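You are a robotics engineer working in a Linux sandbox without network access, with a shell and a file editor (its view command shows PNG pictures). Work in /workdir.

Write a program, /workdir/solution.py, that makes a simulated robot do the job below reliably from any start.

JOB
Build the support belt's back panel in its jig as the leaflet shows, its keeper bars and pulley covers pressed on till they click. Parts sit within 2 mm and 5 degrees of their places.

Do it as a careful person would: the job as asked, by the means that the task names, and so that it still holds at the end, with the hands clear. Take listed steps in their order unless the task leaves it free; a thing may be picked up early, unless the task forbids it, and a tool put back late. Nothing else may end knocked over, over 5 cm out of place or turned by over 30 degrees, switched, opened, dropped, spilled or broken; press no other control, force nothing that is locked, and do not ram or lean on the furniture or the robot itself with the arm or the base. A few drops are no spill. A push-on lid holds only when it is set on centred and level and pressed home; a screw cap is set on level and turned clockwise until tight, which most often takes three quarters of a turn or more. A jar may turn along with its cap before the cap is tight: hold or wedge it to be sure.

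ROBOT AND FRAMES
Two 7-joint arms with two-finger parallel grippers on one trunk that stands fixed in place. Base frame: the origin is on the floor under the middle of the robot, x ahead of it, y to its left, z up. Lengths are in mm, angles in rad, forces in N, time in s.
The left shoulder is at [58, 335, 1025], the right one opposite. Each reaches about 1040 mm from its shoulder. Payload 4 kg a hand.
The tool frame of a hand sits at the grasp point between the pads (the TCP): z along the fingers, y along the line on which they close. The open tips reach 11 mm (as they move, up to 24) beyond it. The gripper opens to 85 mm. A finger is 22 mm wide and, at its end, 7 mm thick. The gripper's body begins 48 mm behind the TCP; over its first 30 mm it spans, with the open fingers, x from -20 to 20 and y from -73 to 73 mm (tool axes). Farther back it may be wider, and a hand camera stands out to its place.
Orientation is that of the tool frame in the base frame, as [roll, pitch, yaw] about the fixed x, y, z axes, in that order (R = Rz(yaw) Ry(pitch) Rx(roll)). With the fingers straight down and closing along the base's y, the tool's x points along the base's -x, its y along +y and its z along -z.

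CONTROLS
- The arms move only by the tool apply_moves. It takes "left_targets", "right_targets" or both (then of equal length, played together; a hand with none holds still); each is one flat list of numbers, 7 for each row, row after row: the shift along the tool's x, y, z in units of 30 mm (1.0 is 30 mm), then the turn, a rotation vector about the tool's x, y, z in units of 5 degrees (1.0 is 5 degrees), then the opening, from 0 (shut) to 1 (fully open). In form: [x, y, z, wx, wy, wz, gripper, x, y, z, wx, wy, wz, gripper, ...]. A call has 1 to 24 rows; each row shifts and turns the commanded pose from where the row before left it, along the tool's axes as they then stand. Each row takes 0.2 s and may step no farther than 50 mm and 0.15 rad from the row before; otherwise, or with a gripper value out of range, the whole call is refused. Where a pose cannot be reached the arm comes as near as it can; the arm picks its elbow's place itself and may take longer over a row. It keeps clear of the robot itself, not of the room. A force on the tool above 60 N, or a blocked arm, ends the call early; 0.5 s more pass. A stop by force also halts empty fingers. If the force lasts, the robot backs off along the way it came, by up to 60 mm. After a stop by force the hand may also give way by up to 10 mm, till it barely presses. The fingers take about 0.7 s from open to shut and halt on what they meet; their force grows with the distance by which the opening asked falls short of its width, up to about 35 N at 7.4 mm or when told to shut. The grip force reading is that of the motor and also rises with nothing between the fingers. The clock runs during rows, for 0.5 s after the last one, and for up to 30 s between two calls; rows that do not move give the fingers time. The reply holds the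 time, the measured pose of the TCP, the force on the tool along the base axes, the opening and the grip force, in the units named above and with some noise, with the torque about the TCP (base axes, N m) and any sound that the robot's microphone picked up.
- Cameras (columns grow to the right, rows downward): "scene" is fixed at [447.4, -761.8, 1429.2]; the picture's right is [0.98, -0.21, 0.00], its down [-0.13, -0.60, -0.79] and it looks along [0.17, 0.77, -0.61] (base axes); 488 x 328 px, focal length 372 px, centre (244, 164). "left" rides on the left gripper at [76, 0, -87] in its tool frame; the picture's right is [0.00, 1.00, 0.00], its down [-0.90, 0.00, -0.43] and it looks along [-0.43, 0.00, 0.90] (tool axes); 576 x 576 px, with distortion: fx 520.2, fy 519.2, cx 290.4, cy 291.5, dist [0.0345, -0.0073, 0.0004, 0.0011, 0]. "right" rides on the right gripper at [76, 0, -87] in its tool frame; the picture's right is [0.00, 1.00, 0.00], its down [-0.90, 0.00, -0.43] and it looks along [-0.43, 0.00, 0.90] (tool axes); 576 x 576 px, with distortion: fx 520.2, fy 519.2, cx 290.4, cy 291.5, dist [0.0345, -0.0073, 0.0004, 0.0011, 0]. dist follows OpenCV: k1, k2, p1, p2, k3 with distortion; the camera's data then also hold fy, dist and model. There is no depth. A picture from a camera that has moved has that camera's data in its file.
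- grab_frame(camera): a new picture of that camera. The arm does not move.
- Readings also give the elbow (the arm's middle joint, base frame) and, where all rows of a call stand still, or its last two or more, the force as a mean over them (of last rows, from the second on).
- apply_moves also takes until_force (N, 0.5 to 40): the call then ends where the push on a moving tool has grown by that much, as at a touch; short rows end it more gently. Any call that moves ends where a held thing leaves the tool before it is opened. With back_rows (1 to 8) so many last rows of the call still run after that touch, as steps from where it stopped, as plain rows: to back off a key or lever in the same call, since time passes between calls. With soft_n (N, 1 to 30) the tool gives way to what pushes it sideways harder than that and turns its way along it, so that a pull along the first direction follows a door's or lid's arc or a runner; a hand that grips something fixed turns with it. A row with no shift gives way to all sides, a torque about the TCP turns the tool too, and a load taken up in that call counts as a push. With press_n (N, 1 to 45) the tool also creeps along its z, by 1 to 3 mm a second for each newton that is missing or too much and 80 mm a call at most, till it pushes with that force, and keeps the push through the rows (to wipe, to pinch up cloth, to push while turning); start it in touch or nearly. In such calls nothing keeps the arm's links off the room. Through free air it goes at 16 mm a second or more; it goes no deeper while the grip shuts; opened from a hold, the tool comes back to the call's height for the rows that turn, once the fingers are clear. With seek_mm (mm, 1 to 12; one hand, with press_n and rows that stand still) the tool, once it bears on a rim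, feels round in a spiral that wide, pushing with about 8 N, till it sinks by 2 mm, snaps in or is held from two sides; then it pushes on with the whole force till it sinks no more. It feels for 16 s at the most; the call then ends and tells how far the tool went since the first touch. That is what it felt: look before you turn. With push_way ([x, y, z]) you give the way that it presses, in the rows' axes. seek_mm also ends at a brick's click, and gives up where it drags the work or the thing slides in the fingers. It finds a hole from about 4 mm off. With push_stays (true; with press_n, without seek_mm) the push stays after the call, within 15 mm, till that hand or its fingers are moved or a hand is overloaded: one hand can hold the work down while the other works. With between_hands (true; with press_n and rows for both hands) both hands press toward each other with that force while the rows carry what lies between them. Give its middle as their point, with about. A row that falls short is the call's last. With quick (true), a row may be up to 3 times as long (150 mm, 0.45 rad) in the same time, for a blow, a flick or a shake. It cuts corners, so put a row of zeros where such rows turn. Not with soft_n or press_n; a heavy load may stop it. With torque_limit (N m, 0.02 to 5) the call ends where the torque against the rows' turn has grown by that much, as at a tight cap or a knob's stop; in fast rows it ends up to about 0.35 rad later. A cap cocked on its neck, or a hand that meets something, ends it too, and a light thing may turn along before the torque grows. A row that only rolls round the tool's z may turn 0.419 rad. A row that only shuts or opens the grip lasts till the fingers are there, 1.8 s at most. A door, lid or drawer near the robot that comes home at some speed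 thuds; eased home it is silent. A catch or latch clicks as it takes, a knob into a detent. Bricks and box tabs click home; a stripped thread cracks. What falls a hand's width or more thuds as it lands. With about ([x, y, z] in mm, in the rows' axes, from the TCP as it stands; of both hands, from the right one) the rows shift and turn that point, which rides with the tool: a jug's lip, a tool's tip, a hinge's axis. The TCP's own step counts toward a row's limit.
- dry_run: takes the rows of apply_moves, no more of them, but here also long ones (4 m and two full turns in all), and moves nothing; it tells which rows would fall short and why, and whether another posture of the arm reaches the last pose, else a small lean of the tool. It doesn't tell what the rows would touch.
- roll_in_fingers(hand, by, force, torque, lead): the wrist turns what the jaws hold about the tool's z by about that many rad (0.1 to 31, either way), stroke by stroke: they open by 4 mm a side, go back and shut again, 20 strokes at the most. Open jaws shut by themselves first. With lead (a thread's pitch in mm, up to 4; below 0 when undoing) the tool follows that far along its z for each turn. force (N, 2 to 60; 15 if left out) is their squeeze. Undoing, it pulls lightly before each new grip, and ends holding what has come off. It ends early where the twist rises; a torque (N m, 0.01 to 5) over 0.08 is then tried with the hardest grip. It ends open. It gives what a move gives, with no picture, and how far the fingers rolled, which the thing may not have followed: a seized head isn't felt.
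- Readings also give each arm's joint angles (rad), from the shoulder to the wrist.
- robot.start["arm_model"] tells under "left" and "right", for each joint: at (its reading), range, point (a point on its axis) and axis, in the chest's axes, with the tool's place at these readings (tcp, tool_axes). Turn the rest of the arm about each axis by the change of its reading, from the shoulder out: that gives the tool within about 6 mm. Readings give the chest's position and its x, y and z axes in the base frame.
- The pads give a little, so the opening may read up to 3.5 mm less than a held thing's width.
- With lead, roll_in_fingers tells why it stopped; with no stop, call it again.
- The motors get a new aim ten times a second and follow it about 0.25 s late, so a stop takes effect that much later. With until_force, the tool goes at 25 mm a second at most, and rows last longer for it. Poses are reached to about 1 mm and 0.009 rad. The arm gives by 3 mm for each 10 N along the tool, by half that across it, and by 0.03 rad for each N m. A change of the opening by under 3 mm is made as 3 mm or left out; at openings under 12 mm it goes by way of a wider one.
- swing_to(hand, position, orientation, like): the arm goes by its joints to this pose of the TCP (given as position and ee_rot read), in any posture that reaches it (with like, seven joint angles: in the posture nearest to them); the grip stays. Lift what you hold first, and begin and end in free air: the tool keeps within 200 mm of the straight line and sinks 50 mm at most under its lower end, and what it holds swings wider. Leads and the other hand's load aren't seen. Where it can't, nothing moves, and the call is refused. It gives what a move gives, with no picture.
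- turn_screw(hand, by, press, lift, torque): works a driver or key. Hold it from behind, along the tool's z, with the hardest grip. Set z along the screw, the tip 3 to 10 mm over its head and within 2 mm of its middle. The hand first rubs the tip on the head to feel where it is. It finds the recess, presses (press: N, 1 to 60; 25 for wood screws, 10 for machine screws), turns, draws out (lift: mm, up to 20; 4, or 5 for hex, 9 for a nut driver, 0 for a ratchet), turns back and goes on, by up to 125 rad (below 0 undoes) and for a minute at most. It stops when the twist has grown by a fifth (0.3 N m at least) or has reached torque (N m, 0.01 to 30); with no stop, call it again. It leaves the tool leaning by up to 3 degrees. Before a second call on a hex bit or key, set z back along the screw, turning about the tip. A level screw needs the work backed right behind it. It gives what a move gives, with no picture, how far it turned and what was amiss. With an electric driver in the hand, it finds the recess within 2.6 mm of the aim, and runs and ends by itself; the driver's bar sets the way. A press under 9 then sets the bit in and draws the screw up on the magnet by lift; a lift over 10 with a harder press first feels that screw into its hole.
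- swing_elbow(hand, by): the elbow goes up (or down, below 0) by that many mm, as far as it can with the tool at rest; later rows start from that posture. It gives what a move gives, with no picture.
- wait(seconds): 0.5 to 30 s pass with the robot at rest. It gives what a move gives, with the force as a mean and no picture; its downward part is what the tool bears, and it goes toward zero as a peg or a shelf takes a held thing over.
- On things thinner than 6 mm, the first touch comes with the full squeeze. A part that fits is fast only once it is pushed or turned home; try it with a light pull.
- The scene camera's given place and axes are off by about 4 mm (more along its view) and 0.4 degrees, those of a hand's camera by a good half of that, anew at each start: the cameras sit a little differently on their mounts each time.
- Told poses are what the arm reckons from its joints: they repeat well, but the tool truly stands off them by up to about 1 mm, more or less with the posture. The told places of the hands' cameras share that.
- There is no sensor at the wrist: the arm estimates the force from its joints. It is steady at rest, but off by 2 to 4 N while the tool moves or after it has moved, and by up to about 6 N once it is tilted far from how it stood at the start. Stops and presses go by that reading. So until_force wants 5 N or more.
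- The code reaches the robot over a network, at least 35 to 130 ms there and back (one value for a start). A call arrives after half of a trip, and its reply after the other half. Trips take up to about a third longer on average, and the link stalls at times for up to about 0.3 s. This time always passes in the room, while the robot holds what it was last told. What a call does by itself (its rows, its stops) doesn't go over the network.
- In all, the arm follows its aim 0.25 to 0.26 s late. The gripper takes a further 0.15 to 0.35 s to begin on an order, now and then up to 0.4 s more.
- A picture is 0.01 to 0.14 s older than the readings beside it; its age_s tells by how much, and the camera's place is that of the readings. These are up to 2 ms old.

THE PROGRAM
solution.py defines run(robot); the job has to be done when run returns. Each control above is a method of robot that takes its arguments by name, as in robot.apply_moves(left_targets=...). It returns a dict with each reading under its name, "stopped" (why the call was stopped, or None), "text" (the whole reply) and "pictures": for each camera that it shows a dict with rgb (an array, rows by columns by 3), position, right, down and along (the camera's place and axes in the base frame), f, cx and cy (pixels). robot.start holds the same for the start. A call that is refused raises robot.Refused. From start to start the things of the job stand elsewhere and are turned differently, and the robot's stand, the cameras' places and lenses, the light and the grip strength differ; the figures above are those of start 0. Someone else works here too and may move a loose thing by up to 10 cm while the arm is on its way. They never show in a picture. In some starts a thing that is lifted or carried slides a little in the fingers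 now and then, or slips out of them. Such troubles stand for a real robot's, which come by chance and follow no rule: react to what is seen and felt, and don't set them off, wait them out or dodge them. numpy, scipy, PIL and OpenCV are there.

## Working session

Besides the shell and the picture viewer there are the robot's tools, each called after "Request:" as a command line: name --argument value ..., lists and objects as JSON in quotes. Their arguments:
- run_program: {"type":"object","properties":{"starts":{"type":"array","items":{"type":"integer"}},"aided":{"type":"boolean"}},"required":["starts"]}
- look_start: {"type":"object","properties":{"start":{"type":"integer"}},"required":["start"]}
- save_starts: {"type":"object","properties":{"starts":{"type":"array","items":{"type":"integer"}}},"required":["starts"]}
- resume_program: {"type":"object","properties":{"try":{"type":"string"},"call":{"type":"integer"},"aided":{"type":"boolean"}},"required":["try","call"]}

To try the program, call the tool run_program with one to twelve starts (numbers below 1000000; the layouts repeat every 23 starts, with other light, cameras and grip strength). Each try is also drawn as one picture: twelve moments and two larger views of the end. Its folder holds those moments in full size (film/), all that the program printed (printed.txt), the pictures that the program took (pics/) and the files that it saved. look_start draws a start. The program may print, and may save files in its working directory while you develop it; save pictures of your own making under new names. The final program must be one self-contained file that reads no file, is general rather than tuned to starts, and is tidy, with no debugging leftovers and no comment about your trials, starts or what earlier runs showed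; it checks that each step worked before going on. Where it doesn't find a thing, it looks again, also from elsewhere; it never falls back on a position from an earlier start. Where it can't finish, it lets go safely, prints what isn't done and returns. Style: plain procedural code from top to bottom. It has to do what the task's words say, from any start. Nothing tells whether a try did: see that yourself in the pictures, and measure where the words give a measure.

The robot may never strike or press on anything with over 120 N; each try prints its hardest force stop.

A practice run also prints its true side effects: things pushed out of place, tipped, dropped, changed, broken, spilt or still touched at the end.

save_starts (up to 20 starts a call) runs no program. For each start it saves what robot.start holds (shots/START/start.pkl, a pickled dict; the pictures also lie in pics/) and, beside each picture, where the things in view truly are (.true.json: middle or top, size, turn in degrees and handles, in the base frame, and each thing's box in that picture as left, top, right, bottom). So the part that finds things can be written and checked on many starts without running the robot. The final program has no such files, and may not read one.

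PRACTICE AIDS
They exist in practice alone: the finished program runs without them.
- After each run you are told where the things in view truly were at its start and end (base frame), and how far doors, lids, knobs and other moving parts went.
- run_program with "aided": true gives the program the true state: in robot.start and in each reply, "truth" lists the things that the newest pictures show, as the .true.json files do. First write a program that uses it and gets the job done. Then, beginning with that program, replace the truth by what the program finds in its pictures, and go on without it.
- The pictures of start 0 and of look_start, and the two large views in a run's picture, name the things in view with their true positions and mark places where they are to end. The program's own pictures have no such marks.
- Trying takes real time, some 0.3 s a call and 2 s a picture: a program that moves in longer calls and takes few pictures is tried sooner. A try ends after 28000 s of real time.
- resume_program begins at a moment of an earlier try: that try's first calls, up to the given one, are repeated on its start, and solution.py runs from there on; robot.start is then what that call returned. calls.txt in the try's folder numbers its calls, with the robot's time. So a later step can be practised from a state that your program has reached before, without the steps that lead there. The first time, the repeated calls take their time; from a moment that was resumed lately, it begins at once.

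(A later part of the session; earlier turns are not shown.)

```bash
cd /workdir && ls && cat build.sh && wc -l src/*.py && cat src/d_find.py
```

```text
__pycache__
build.sh
data
dev
lg.sh
lg2.sh
lg3.sh
pics
runs
shots
solution.py
src
start0
#!/bin/bash
cd /workdir
if [ "$1" = final ]; then cat src/*.py | grep -v '#DEV$' > solution.py; else cat src/*.py dev/tail.py > solution.py; fi
python -m py_compile solution.py && wc -l solution.py
  278 src/a_core.py
  158 src/b_shapes.py
  208 src/c_vision.py
  223 src/d_find.py
  245 src/e_plan.py
  293 src/f_handle.py
  155 src/g_job.py
 1560 total


# ---------------------------------------------------------------- finding things

LEVEL = 0.01                       # a spread in degrees that keeps a fit level
BENCH_MIDDLE = np.array([720.0, 0.0, 740.0])       # where the search for the jig begins


def upright(frame):
    """The same level pose, with x pointing away from the robot."""
    return pose(frame[:3, 3], turn("z", wrapped(bearing(frame[:3, 0]), 180)))


def middle(kind, frame):
    return apply(frame, (0, 0, SIZE[kind][2] / 2))


def blot_held(view):
    """Hides what the hand holds from the search for other things."""
    held = state[view["hand"]]["held"]
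    view = dict(view, clear=view["clear"].copy())
    if held:
        length, width, height = SIZE[held["kind"]]
        corners = box_corners((-length / 2 - 3, length / 2 + 3), (-width / 2 - 2, width / 2 + 2), (0, height))
        blot(view, view["clear"], apply(view["tool"] @ held["pose"], corners))
    return view


def find_jig(hand, around, heights):
    """Searches the bench for the jig from above, from one place after another."""
    for aside in ((0, 0), (-80, 160), (-80, -160), (60, 0), (-80, 320 * SIDE[hand])):
        move(hand, viewpoint(hand, around + (*aside, 0), 450))
        view = blot_held(look(hand))
        found = [propose(view, SHAPE["jig"], pose((0, 0, height)), 1)[0] for height in heights]
        guess, score = max(found, key=lambda entry: entry[1])
        jig, support = fit(SHAPE["jig"], guess, [view], (10, 10, 20, LEVEL, LEVEL, 3))
        if score > 0.5 and support > 0.5:
            return upright(jig), view
    raise Setback("the jig was not found")


def shell_in(views, spread=2.0):
    """The pose of the shell, which has play in the jig, or None if it is not where it was."""
    arm = state[views[0]["hand"]]
    views = [blot_held(view) for view in views]
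    for view in views:
        for kind, seat in state["done"]:
            for body in bodies_of(kind):
                blot(view, view["clear"], apply(arm["jig"] @ seat, body * (1.02, 1.15, 1)))
    guess = upright(pose((*arm["jig"][:2, 3], arm["table"]), arm["jig"][:3, :3]))
    jig, support = fit(SHAPE["jig"], guess, views, (spread, spread, 0.6, 0.1, 0.1, spread / 2), (6 * spread, 4 * spread, 5, 3))
    shell, shell_support = fit(SHAPE["shell"], jig, views, (1, 1, 0.5, 0.1, 0.1, 0.5), (5, 3, 2.5, 2))
    if max(support, shell_support) < 0.5:
        return None
    arm["jig"] = shell
    return shell


def refind_jig(hand):
    arm = state[hand]
    arm["jig"] = find_jig(hand, arm["jig"][:3, 3], [arm["table"]])[0]
    arm["jig"][2, 3] = arm["table"]


def coloured_right(kind, view, frame):
    """Whether a part's upper face has the colour of its kind; a stay's is told by its tips."""
    length, width, _ = SIZE[kind]
    spots = [(a * length * (0.44 if kind in STAYS else 0.3), b * width * 0.15, 3 if kind in STAYS else 8.5)
             for a in (-1.08, -0.92, 0.92, 1.08) for b in (-1, 1)]
    if rolled_over(frame) == 90:
        spots = [(x, np.sign(frame[2, 1]) * width / 2, z / 2) for x, _, z in spots]
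    pixels = project(view, apply(frame, spots))[None]
    colours = lookup(view["image"], pixels)[0][lookup(view["clear"], pixels, outside=0)[0] > 0]
    if not len(colours):
        return False
    colour = np.median(colours, axis=0)
    hue = colour / max(colour.mean(), 1)
    if kind in ("wide stay", "pulley"):
        return np.ptp(hue) < 0.3 and colour.mean() > 100
    return hue @ {"narrow stay": YELLOW, "keeper bar": PURPLE, "cover": TEAL}[kind] > (0.12 if kind == "keeper bar" else 0.22)


def lying(kind, level, roll):
    """How a part so rolled over rests on a level, and the headings that look different."""
    _, width, height = SIZE[kind]
    if roll == 90:
        return pose((0, height / 2, level + width / 2), turn("x", 90)), (0, 360)
    return pose((0, 0, level + height * (roll == 180)), turn("x", roll)), (0, 1) if kind == "pulley" else (-90, 90)


def is_mounted(hand, kind, frame):
    for done_kind, seat in state["done"]:
        offset = apply(inverse(state[hand]["jig"] @ seat), middle(kind, frame))
        if (done_kind == kind or kind in STAYS and done_kind in STAYS) and np.hypot(offset[0] / 4, offset[1]) < 9:
            return True
    return False


def survey(hand, target):
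    """Looks down on the bench and notes the board and the loose parts there; returns those that show."""
    arm = state[hand]
    move(hand, viewpoint(hand, target, 520, 0), gap=FULL_GAP)
    if is_twisted(hand):
        park(hand)
        move(hand, viewpoint(hand, target, 520, 0))
    view = look(hand)
    for side in (1, -1):
        blot(view, view["clear"], apply(arm["jig"], box_corners((side * 84, side * 108), (-84, 84), (10, 16))))
    found = []
    for kind in KINDS[hand]:
        for on_side in (False, True) if kind != "pulley" else (False,):
            resting, headings = lying(kind, arm["table"] + (4 if on_side else 8), 90 * on_side)
            for guess, score in propose(view, shape_of(kind, resting), resting, 8 if kind == "pulley" else 5, headings):
                frame, support = fit(shape_of(kind, guess), guess, [view], (3, 3, 2, 3, 1, 3), (4, 3, 2))
                if score > 0.55 and coloured_right(kind, view, frame) and not is_mounted(hand, kind, frame):
                    found.append({"kind": kind, "pose": frame, "score": (score + support) / 2 - 0.1 * on_side})
    things = []
    for thing in sorted(found, key=lambda entry: -entry["score"]):
        if thing["score"] > 0.5 and not any(overlap(thing, other) for other in things):
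            things.append(thing)
    guess, score = propose(view, SHAPE[BOARD[hand]], pose((0, 0, arm["table"])), 1, near=target, within=150)[0]
    if score > 0.6 and np.linalg.norm((guess - arm["jig"])[:2, 3]) > 190:
        arm["board"] = fit(SHAPE[BOARD[hand]], guess, [view], (5, 5, 0.3, LEVEL, LEVEL, 2))[0]
    unseen = [thing for thing in arm["things"] if not any(overlap(thing, other) for other in things)
              and not lookup(view["clear"], project(view, apply(thing["pose"], SHAPE[thing["kind"]][:, AT]))[None], 0).all()]
    arm["things"] = things + unseen
    return things


def overlap(thing, other):
    """Whether two sightings lie along each other so closely that they are of one thing."""
    length, width, _ = SIZE[other["kind"]]
    offset = middle(thing["kind"], thing["pose"]) - middle(other["kind"], other["pose"])
    along, across, _ = np.abs(offset @ turn("z", bearing(other["pose"][:3, 0])))
    parallel = other["kind"] == "pulley" or abs(thing["pose"][:3, 0] @ other["pose"][:3, 0]) > 0.9
    return parallel and along < 0.7 * length and across < width / 2 + 7


def uppermost(hand, part):
    """The loose thing that lies over a part, or else the part itself."""
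    length, width, height = SIZE[part["kind"]]
    face = box_corners(np.linspace(-length / 2, length / 2, 40), np.linspace(-width / 2, width / 2, 5), (height,))
    if part["kind"] in STAYS:
        face[:, 2] = arch(face[:, 0])
    for thing in state[hand]["things"]:
        length, width, height = SIZE[thing["kind"]]
        x, y, z = apply(inverse(thing["pose"]) @ part["pose"], face).T
        beneath = (abs(x) < length / 2) & (abs(y) < width / 2 - 2) & (z < (arch(x) if thing["kind"] in STAYS else height) - 2)
        if thing is not part and thing.get("measured") and rolled_over(thing["pose"]) == 0 and beneath.sum() > 2:
            return thing
    return part


def two_views(hand, kind, frame):
    """Two close views of a part, from either side of it."""
    target = middle(kind, frame)
    across = bearing(frame[:3, 0]) if kind != "pulley" else outward(hand, target)
    views = []
    for sign in (1, -1):
        aside = sign * 40 * turn("z", across)[:, 1]
        move(hand, viewpoint(hand, target + aside, 200 + SIZE[kind][0] / 4), gap=FULL_GAP)
        views.append(look(hand))
    return views


def measure(views, kind, rough, within=14.0):
    """The exact pose of a part that is roughly known, tilted or not, and how well it fits."""
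    length, _, height = SIZE[kind]
    on_side = rolled_over(rough) == 90
    table, near = state[views[0]["hand"]]["table"], middle(kind, rough)
    heading = bearing(rough[:3, 0]) + 180 * (on_side and rough[2, 1] < 0)
    pitch = np.degrees(np.arcsin(min(13 / length, 0.55)))
    tilts = [(0, 0)] + [(roll, slope) for roll in (0, 32, -32) for slope in (0, pitch, -pitch) if roll or slope]
    centre = pose((0, 0, height / 2))
    changes = ([pose((along, 0, 0)) for along in (0, 4, -4, 8, -8)] if on_side else
               [centre @ pose(rotation=turn("xy", angles)) @ inverse(centre) for angles in tilts])
    fits = []
    for roll in (90,) if on_side else (0, 180) if kind in STAYS else (0,):
        found = []
        for level in table + np.array([0, 8, 16, 26]):
            resting, headings = lying(kind, level, roll)
            headings = headings if kind == "pulley" else (heading - 9, heading + 9)
            found += propose(views[0], shape_of(kind, resting), resting, 1, headings, near, within)
        for rank, (guess, _) in enumerate(sorted(found, key=lambda entry: -entry[1])):
            for change in changes if rank < 2 else changes[:1]:
                start = guess @ change
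                fits.append(fit(shape_of(kind, start), start, views, (4, 4, 5, 2 if on_side else 15, 15, 5)))
                if fits[-1][1] > 0.82:
                    return fits[-1]
        frame, support = max(fits, key=lambda entry: entry[1])
        if support > 0.66:
            break
    return frame, support + 0.15 * (on_side and kind in STAYS)


def settled(hand, kind, frame):
    """A part that is seen to lie flat on the table or on a board lies exactly so."""
    length, _, height = SIZE[kind]
    for level in state[hand]["table"] + np.array([0.0, 8.0]):
        if tilt(frame) < 4 and abs(frame[2, 0]) * length < 2 and abs(frame[2, 3] - level) < 3:
            return pose((*apply(frame, (0, 0, height))[:2], level), turn("z", bearing(frame[:3, 0])))
    return frame


def inspect(hand, part):
    """Measures a part and its neighbours from close by; tells whether it really is there."""
    arm = state[hand]
    views = two_views(hand, part["kind"], part["pose"])
    frame, support = measure(views, part["kind"], part["pose"])
    if support < 0.58 or not -4 < middle(part["kind"], frame)[2] - arm["table"] < 50:
        return False
    part["pose"] = settled(hand, part["kind"], frame)
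    for thing in arm["things"]:
        reach = 60 + (SIZE[thing["kind"]][0] + SIZE[part["kind"]][0]) / 4
        if thing is not part and np.linalg.norm((thing["pose"] - frame)[:2, 3]) < reach:
            better, support = measure(views, thing["kind"], thing["pose"], 8.0)
            if support > 0.65:
                thing.update(pose=better, measured=True)
    if "board" in arm:
        board, support = fit(SHAPE[BOARD[hand]], arm["board"], views, (1.5, 1.5, 0.3, LEVEL, LEVEL, 0.5), (6, 4, 3))
        if support > 0.6:
            arm["board"] = board
    return coloured_right(part["kind"], views[0], frame) or coloured_right(part["kind"], views[1], frame)
```

```bash
cd /workdir && cat src/a_core.py src/b_shapes.py
```

```text
"""Builds the support belt's back panel in its jig: stays, keeper bars, pulleys, covers.

Lengths are in mm. Poses are 4x4 matrices in the base frame. A part's frame has its origin in the
middle of its underside, x along the part and z up. The jig's frame has its origin in the middle of
its underside, y along its long side and x away from the robot.
"""
import functools
import itertools

import cv2
import numpy as np
from scipy.spatial.transform import Rotation

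# ---------------------------------------------------------------- the robot

SHOULDER = {"left": np.array([60.0, 330.0, 1025.0]), "right": np.array([60.0, -330.0, 1025.0])}
SIDE = {"left": 1.0, "right": -1.0}
WRIST_TO_TCP = 309.5
REACH = 727.0                      # from the shoulder to the wrist
PARKED = np.array([-0.3, 0.25, 0.05, 1.9, -0.28, 0.6, 0.55])      # joint angles of an arm taken aside
FULL_GAP = 85.2
PAD_HALF_WIDTH = 11.0
PAD_THICKNESS = 7.0
CAMERA_LEAN = 25.5                 # with the tool leaning by so much, its camera looks straight down
FINGERS_DOWN = np.diag([-1.0, 1.0, -1.0])
UP = np.array([0.0, 0.0, 1.0])

state = {}                         # what is known of the arms and of the bench


class Setback(Exception):
    """A step did not work out; it may be tried again."""


# ---------------------------------------------------------------- geometry

def pose(position=(0, 0, 0), rotation=None):
    matrix = np.eye(4)
    matrix[:3, 3] = position
    if rotation is not None:
        matrix[:3, :3] = rotation
    return matrix


@functools.lru_cache(maxsize=4096)
def turn(axis, degrees):
    return Rotation.from_euler(axis, degrees, degrees=True).as_matrix()


def spin(vector):
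    return cv2.Rodrigues(np.asarray(vector, float))[0]


def spin_vector(rotation):
    return Rotation.from_matrix(rotation).as_rotvec()


def inverse(frame):
    return pose(-frame[:3, :3].T @ frame[:3, 3], frame[:3, :3].T)


def apply(frame, points):
    return np.asarray(points, float) @ frame[:3, :3].T + frame[:3, 3]


def shifted(frame, by):
    return pose(frame[:3, 3] + by, frame[:3, :3])


def unit(vectors):
    return vectors / np.maximum(np.linalg.norm(vectors, axis=-1, keepdims=True), 1e-9)


def bearing(vector):
    return np.degrees(np.arctan2(vector[1], vector[0]))


def wrapped(degrees, period=360.0):
    return (degrees + period / 2) % period - period / 2


def tilt(frame):
    return np.degrees(np.arccos(np.clip(frame[2, 2], -1, 1)))


def rolled_over(frame):
    """By how many degrees a part has rolled over: 0 if it is upright, 90 on its side, 180 on its back."""
    return 0 if tilt(frame) < 60 else 90 if tilt(frame) < 120 else 180


def swing(start, end):
    """The shortest turn from one direction to another, as a rotation vector."""
    axis = np.cross(start, end)
    return unit(axis) * np.arctan2(np.linalg.norm(axis), start @ end)


def box_corners(x, y, z):
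    return np.array([(a, b, c) for a in x for b in y for c in z], float)


def leaning(heading, lean, roll=0.0):
    """Tool axes with the camera toward `heading` and the fingers leaning that way, camera on top."""
    return turn("z", heading + 180) @ turn("y", lean) @ turn("x", roll) @ FINGERS_DOWN


def finger_length(gap):
    """How far the finger tips reach beyond the TCP; they swing on links of 57 mm."""
    return np.sqrt(57.0 ** 2 - (gap / 2 - 5.9) ** 2) - 32.8


def wrist(tool):
    return tool[:3, 3] - WRIST_TO_TCP * tool[:3, 2]


def outward(hand, point):
    return bearing(point - SHOULDER[hand])


def swing_and_heading(hand, tool):
    """The tool's lean, as a rotation vector in its own axes, and its heading within the wrist's range."""
    lean = swing(-UP, tool[:3, 2])
    ahead = outward(hand, wrist(tool))
    return lean @ tool[:3, :3], ahead + wrapped(bearing(spin(-lean) @ tool[:3, 0]) - ahead)


def reachable(hand, tool, spare=0.0):
    distance = np.linalg.norm(wrist(tool) - SHOULDER[hand])
    twist = swing_and_heading(hand, tool)[1] - outward(hand, wrist(tool))
    return 300 < distance < REACH - spare and abs(twist) < 145


# ---------------------------------------------------------------- moving

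def note(reply):
    """Keeps the readings of a reply, and whether a click was heard."""
    sounds = " ".join(line for line in reply.get("text", "").splitlines() if line.startswith("heard"))
    state["clicked"] |= "snap" in sounds or "click" in sounds
    state["clock"] = reply.get("clock")  #DEV
    if sounds: log("  ", sounds)  #DEV
    for hand in SIDE:
        arm = state[hand]
        axes = Rotation.from_euler("xyz", reply[hand + "_ee_rot"]).as_matrix()
        arm["tool"] = pose(reply[hand + "_position"], axes)
        arm["gap"] = reply[hand + "_finger_gap"]
        arm["force"] = np.array(reply[hand + "_force"])
        arm["joints"] = np.array(reply[hand + "_joint angles"])


def wake(robot):
    state.clear()
    state.update(robot=robot, left={}, right={}, clicked=False, done=[])
    note(robot.start)
    for hand in SIDE:
        arm = state[hand]
        arm.update(aim=arm["tool"].copy(), opening=FULL_GAP, mount_error=np.eye(4), held=None, things=[])
        arm["mount"] = inverse(arm["tool"]) @ told_camera(robot.start["pictures"][hand])


def path_poses(hand, goals, step):
    """Poses along straight legs through the goals; the lean turns with the heading, so a held part stays level."""
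    arm = state[hand]
    lean, heading = swing_and_heading(hand, arm["aim"])
    last_joint = np.degrees(arm["joints"][6])
    by_joint = outward(hand, wrist(arm["aim"])) - SIDE[hand] * last_joint
    if abs(last_joint) > 120:
        heading = by_joint + wrapped(heading - by_joint)
    start = np.r_[arm["aim"][:3, 3], lean, heading]
    poses = []
    for goal in goals:
        lean, heading = swing_and_heading(hand, goal)
        end = np.r_[goal[:3, 3], lean, heading]
        change = end - start
        angle = np.linalg.norm(change[3:6]) + abs(np.radians(change[6]))
        count = int(np.ceil(max(np.linalg.norm(change[:3]) / step, angle / 0.14, 1)))
        for share in np.arange(1, count + 1) / count:
            now = start + change * share
            poses.append(pose(now[:3], leaning(now[6], 0) @ spin(now[3:6])))
        start = end
    return poses


def move(hand, *goals, gap=None, step=40.0, rest=1, **options):
    """Moves the tool through the goals, or only its fingers; returns the reply."""
    arm = state[hand]
    if gap is not None:
        arm["opening"] = float(np.clip(gap, 0, FULL_GAP))
    poses = path_poses(hand, goals, step)
    poses += [poses[-1] if poses else arm["aim"]] * rest
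    start = arm["aim"]
    for first in range(0, len(poses), 24):
        rows = []
        for target in poses[first:first + 24]:
            change = inverse(arm["aim"]) @ target
            rows += [*change[:3, 3] / 30, *np.degrees(spin_vector(change[:3, :3])) / 5, arm["opening"] / FULL_GAP]
            arm["aim"] = target
        reply = state["robot"].apply_moves(**{hand + "_targets": [float(v) for v in rows]}, **options)
        note(reply)
        if reply["stopped"]:
            break
    TRACE.append((state["clock"], hand, arm["tool"], arm["joints"], reply[hand + "_elbow"]))  #DEV
    if reply["stopped"] or np.linalg.norm(arm["tool"][:3, 3] - arm["aim"][:3, 3]) > 2.5: log("  move", hand, arm["tool"][:3, 3], "off", arm["tool"][:3, 3] - arm["aim"][:3, 3], (reply["stopped"] or "")[:90])  #DEV
    if reply["stopped"]:
        arm["aim"] = nearest_on_path([start] + poses, arm["tool"][:3, 3])
    follow_readings(hand, min(0.25 + np.linalg.norm(arm["aim"][:3, 3] - start[:3, 3]) / 150, 0.8))
    return reply


def nearest_on_path(poses, point):
    """Where the commanded pose lies after a stop: on the path, as far along as the tool came."""
    between = [shifted(start, (end - start)[:3, 3] * share) for start, end in zip(poses, poses[1:]) for share in np.linspace(0, 1, 21)]
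    return min(between, key=lambda frame: np.linalg.norm(frame[:3, 3] - point))


def follow_readings(hand, share):
    """Draws the remembered commanded pose toward the measured one, which scatters about it."""
    arm = state[hand]
    shift = arm["tool"][:3, 3] - arm["aim"][:3, 3]
    twist = spin_vector(arm["tool"][:3, :3] @ arm["aim"][:3, :3].T)
    lost = np.linalg.norm(twist) > 0.03
    if lost or np.linalg.norm(shift) > 4:
        share = 1.0
    arm["aim"] = pose(arm["aim"][:3, 3] + share * shift, spin(twist * (1.0 if lost else 0.15)) @ arm["aim"][:3, :3])


def arrived(hand, goal):
    return np.linalg.norm(state[hand]["tool"][:3, 3] - goal[:3, 3]) < 3


def tool_at(hand, joints):
    """The tool pose at these joint angles, by the arm's model."""
    start = state["robot"].start
    model = start["arm_model"][hand]
    frame = pose(model["tcp"], np.transpose(model["tool_axes"]))
    for point, axis, change in list(zip(model["point"], model["axis"], joints - model["at"]))[::-1]:
        frame = pose(point, spin(change * np.array(axis))) @ shifted(frame, np.negative(point))
    return pose(start["chest position"], np.transpose(start["chest axes"])) @ frame


def is_twisted(hand):
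    """Whether the shoulder or the wrist has flipped over, so that a joint will soon meet its stop."""
    joints = state[hand]["joints"]
    return joints[1] < 0 or joints[5] < 0


def park(hand):
    """Takes a hand aside, and there swings a twisted arm back into its plain posture, hop by hop."""
    arm, robot = state[hand], state["robot"]
    move(hand, pose((540, 450 * SIDE[hand], 980), leaning(0, 25)))
    farthest = np.abs(arm["joints"] - PARKED).max()
    if is_twisted(hand) or farthest > 1.5:
        log("UNWIND", arm["joints"])  #DEV
        for joints in np.linspace(arm["joints"], PARKED, max(int(farthest / 0.5), 4) + 2)[1:]:
            tool = tool_at(hand, joints)
            angles = Rotation.from_matrix(tool[:3, :3]).as_euler("xyz")
            try:
                note(robot.swing_to(hand=hand, position=tool[:3, 3].tolist(), orientation=angles.tolist(), like=joints.tolist()))
            except robot.Refused:
                log("REFUSED", joints)  #DEV
                continue
            arm["aim"] = arm["tool"].copy()
            log("  hop", arm["joints"], arm["tool"][:3, 3])  #DEV


def told_camera(picture):
    axes = np.stack([picture["right"], picture["down"], picture["along"]], axis=1)
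    return pose(picture["position"], Rotation.from_matrix(axes).as_matrix())


def viewpoint(hand, target, distance, heading=None, lean=CAMERA_LEAN):
    """The tool pose whose camera looks at the target; it leans further where that is out of reach."""
    mount = state[hand]["mount"]
    heading = outward(hand, target) if heading is None else heading
    for more in np.arange(0, 31, 3):
        axes = leaning(heading, lean + more)
        tool = pose(target - axes @ (mount[:3, 3] + distance * mount[:3, 2]), axes)
        if reachable(hand, tool):
            break
    return tool


# ---------------------------------------------------------------- the shapes of things
# A shape is a table of points on a thing's edges. Each row holds the point, the normals of the two
# faces that meet there, a mix of red, green and blue that is stronger on the thing than beside it,
# and the breadth of the second face. An edge whose second face has no breadth shows only from above.

AT, TOP, FLANK, TINT, WALL = slice(0, 3), slice(3, 6), slice(6, 9), slice(9, 12), 12
ANY = (0.0, 0.0, 0.0)
BRIGHT = (0.33, 0.34, 0.33)
DARK = (0.0, -1.0, 0.0)
WHITE = (0.4, -0.5, 0.9)
YELLOW = (0.4, 0.3, -0.7)
PURPLE = (0.4, -0.8, 0.4)
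TEAL = (-0.8, 0.4, 0.4)
GREEN = (-0.8, 0.6, 0.0)
PALE_GREEN = (-0.9, 0.5, 0.4)
STRIP = 1.6                        # the thickness of a stay


def edge(start, end, top, flank, tint, wall, spacing=4.0):
    start, end = np.array(start, float), np.array(end, float)
    count = max(int(round(np.linalg.norm(end - start) / spacing)), 1)
    shares = (np.arange(count) + 0.5) / count
    return np.array([[*start + share * (end - start), *top, *flank, *tint, wall] for share in shares])


def rim(corners, height, tint, wall=0.0, spacing=4.0):
    """The edges along a line of corners that runs anticlockwise round a level face."""
    rows = []
    for (ax, ay), (bx, by) in zip(corners, corners[1:]):
        flank = unit(np.array([by - ay, ax - bx, 0.0]))
        rows.append(edge((ax, ay, height), (bx, by, height), UP, flank, tint, wall, spacing))
        if wall:
            rows.append(edge((ax, ay, height - wall), (bx, by, height - wall), -UP, flank, tint, wall, spacing))
    return np.vstack(rows)


def rectangle(x0, x1, y0, y1):
    return [(x0, y0), (x1, y0), (x1, y1), (x0, y1), (x0, y0)]


def circle(x, y, radius, count):
    """Corners whose chords touch the circle; a count below zero makes it a hole."""
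    angles = np.sign(count) * np.linspace(0, 2 * np.pi, abs(count) + 1)
    radius /= np.cos(np.pi / count)
    return list(zip(x + radius * np.cos(angles), y + radius * np.sin(angles)))


def mirrored(rows, *axes):
    for axis in axes:
        twin = rows.copy()
        twin[:, [axis, axis + 3, axis + 6]] *= -1
        rows = np.vstack([rows, twin])
    return rows


def plate_with_holes(length, width, height, tint, pitch, bore):
    body = rim(rectangle(-length / 2, length / 2, -width / 2, width / 2), height, tint, height, 3.0)
    return np.vstack([body, mirrored(rim(circle(pitch, 0, bore / 2, -12), height, tint), 0)])


def arch(x):
    """The height of a stay's upper face at a place along it."""
    return np.interp(np.abs(x), (0, 8, 16, 24, 32, 40, 48, 57), (14.5, 14, 12.5, 10.4, 8.1, 6.1, 4.7, 3.8))


def stay_shape(width, tint):
    half, tip = width / 2 - 0.4, width / 2 + 0.05
    rows = [rim([(57.5, -tip), (75.2, -tip), (75.2, tip), (57.5, tip)], 3.1, tint, 3.1, 2.5)]
    for x in np.arange(0, 56, 4.0):
        start, end = np.array([x, half, arch(x)]), np.array([x + 4, half, arch(x + 4)])
        top = unit(np.cross(end - start, (0, 1, 0)))
        upper = edge(start, end, top, (0, 1, 0), ANY, STRIP)
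        lower = edge(start - STRIP * top, end - STRIP * top, -top, (0, 1, 0), ANY, STRIP)
        rows.append(mirrored(np.vstack([upper, lower]), 1))
    return mirrored(np.vstack(rows), 0)


def pulley_shape():
    return np.vstack([rim(circle(0, 0, 12.1, 32), 9.0, WHITE, 9.0), rim(circle(0, 0, 3.2, -10), 9.0, WHITE)])


def shell_shape():
    outline = rim([(85.3, 0), (85.3, 36)], 13.4, DARK), rim([(82.85, 93.4), (52.3, 132.35)], 13.7, DARK)
    slit = rim([(0, 131.7), (24, 131.7)], 14.4, BRIGHT), rim([(24, 128.7), (0, 128.7)], 14.4, BRIGHT)
    blocks = [rim(corners, 18.1, BRIGHT, spacing=3.0) for corners in (
        [(75, 9.05), (60.7, 9.05), (60.7, 0)],
        [(75, 46.5), (60.7, 46.5), (60.7, 29.05), (75, 29.05)],
        [(75, 81.6), (60.7, 81.6), (60.7, 61.6), (75, 61.6)])]
    return mirrored(np.vstack([*outline, *slit, *blocks]), 0, 1)


def jig_shape():
    plate = rim([(105, 0), (105, 152)], 9.3, GREEN, spacing=6.0), rim([(102, 154.9), (0, 154.9)], 9.4, GREEN, spacing=6.0)
    stops = (rim(rectangle(86, 97.7, 40.3, 79.8), 16.2, WHITE),
             rim([(0, 136.1), (29.7, 136.1), (29.7, 147.9), (0, 147.9)], 16.0, WHITE))
    return np.vstack([mirrored(np.vstack([*plate, *stops]), 0, 1), shell_shape()])


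def board_shape(length, width):
    return rim(rectangle(-length / 2, length / 2, -width / 2, width / 2), 8.0, PALE_GREEN, 8.0, 8.0)


SIZE = {"wide stay": (150, 18, 15), "narrow stay": (150, 13, 15), "keeper bar": (164, 18, 9),
        "pulley": (24, 24, 9), "cover": (80, 32, 8), "stay board": (300, 230, 8), "pulley board": (280, 200, 8),
        "jig": (210, 310, 10)}
SHAPE = {"wide stay": stay_shape(18, WHITE), "narrow stay": stay_shape(13, YELLOW),
         "keeper bar": plate_with_holes(164, 18, 9, PURPLE, 73, 6.9), "pulley": pulley_shape(),
         "cover": plate_with_holes(80, 32, 8, TEAL, 22, 5.8), "stay board": board_shape(300, 230),
         "pulley board": board_shape(280, 200), "jig": jig_shape(), "shell": shell_shape()}


def shape_of(kind, frame):
    """The edges by which a part is seen: of one that lies on its side, those of the upper side."""
    if rolled_over(frame) != 90 or kind == "pulley":
        return SHAPE[kind]
    length, width, height = SIZE[kind]
    up = np.array([0, np.sign(frame[2, 1]), 0])
    rows = SHAPE[kind][SHAPE[kind][:, FLANK] @ up > 0.99]
    along = np.column_stack([rows[:, AT], rows[:, FLANK], rows[:, TOP], rows[:, TINT], np.zeros(len(rows))])
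    corner = (length / 2, 0, 0) + up * width / 2
    end = edge(corner, corner + UP * (3.1 if kind in STAYS else height), up, (1, 0, 0), rows[0, TINT], 0, 0.8)
    return np.vstack([along, mirrored(end, 0)])


def bodies_of(kind):
    """A thing as a few convex bodies, for keeping the fingers off it."""
    length, width, height = SIZE[kind]
    sides = (-width / 2, width / 2)
    if kind == "pulley":
        return [np.array([(x, y, z) for x, y in circle(0, 0, 12, 12) for z in (0, height)])]
    if kind in STAYS:
        cuts = (-75, -52, -38, -24, 24, 38, 52, 75)
        return [box_corners((a, b), sides, (0, arch(np.clip(0, a, b)) + 0.5)) for a, b in zip(cuts, cuts[1:])]
    bodies = [box_corners((-length / 2, length / 2), sides, (0, height))]
    if kind == "jig":
        quarter = [((0, 86), (0, 136), 14), ((61, 79), (0, 82), 18), ((66, 72), (70, 76), 26), ((19, 25), (105, 111), 31),
                   ((0, 4), (101, 115), 24), ((86, 98), (40, 80), 16), ((0, 30), (136, 148), 16)]
        bodies += [box_corners(x, y, (0, top)) * (a, b, 1) for x, y, top in quarter for a in (1, -1) for b in (1, -1)]
    return bodies


# ---------------------------------------------------------------- the job

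STAYS = ("wide stay", "narrow stay")
BOARD = {"left": "stay board", "right": "pulley board"}
KINDS = {"left": ("wide stay", "narrow stay", "keeper bar"), "right": ("pulley", "cover")}
CLICKS = ("keeper bar", "cover")
# The height in the jig at which a part first meets its slot, posts or pins.
ENTRY = {"wide stay": 18.0, "narrow stay": 18.0, "keeper bar": 26.0, "pulley": 31.0, "cover": 31.0}
# The leaflet's steps in their order: what goes where in the jig's frame.
STEPS = [("wide stay", pose((0, -19, 14))), ("wide stay", pose((0, 19, 14))),
         ("narrow stay", pose((0, -54, 14))), ("narrow stay", pose((0, 54, 14))),
         ("keeper bar", pose((69, 0, 18), turn("z", 90))), ("keeper bar", pose((-69, 0, 18), turn("z", 90))),
         ("pulley", pose((22, 108, 15))), ("pulley", pose((-22, 108, 15))),
         ("pulley", pose((22, -108, 15))), ("pulley", pose((-22, -108, 15))),
         ("cover", pose((0, 108, 24.5))), ("cover", pose((0, -108, 24.5)))]
```

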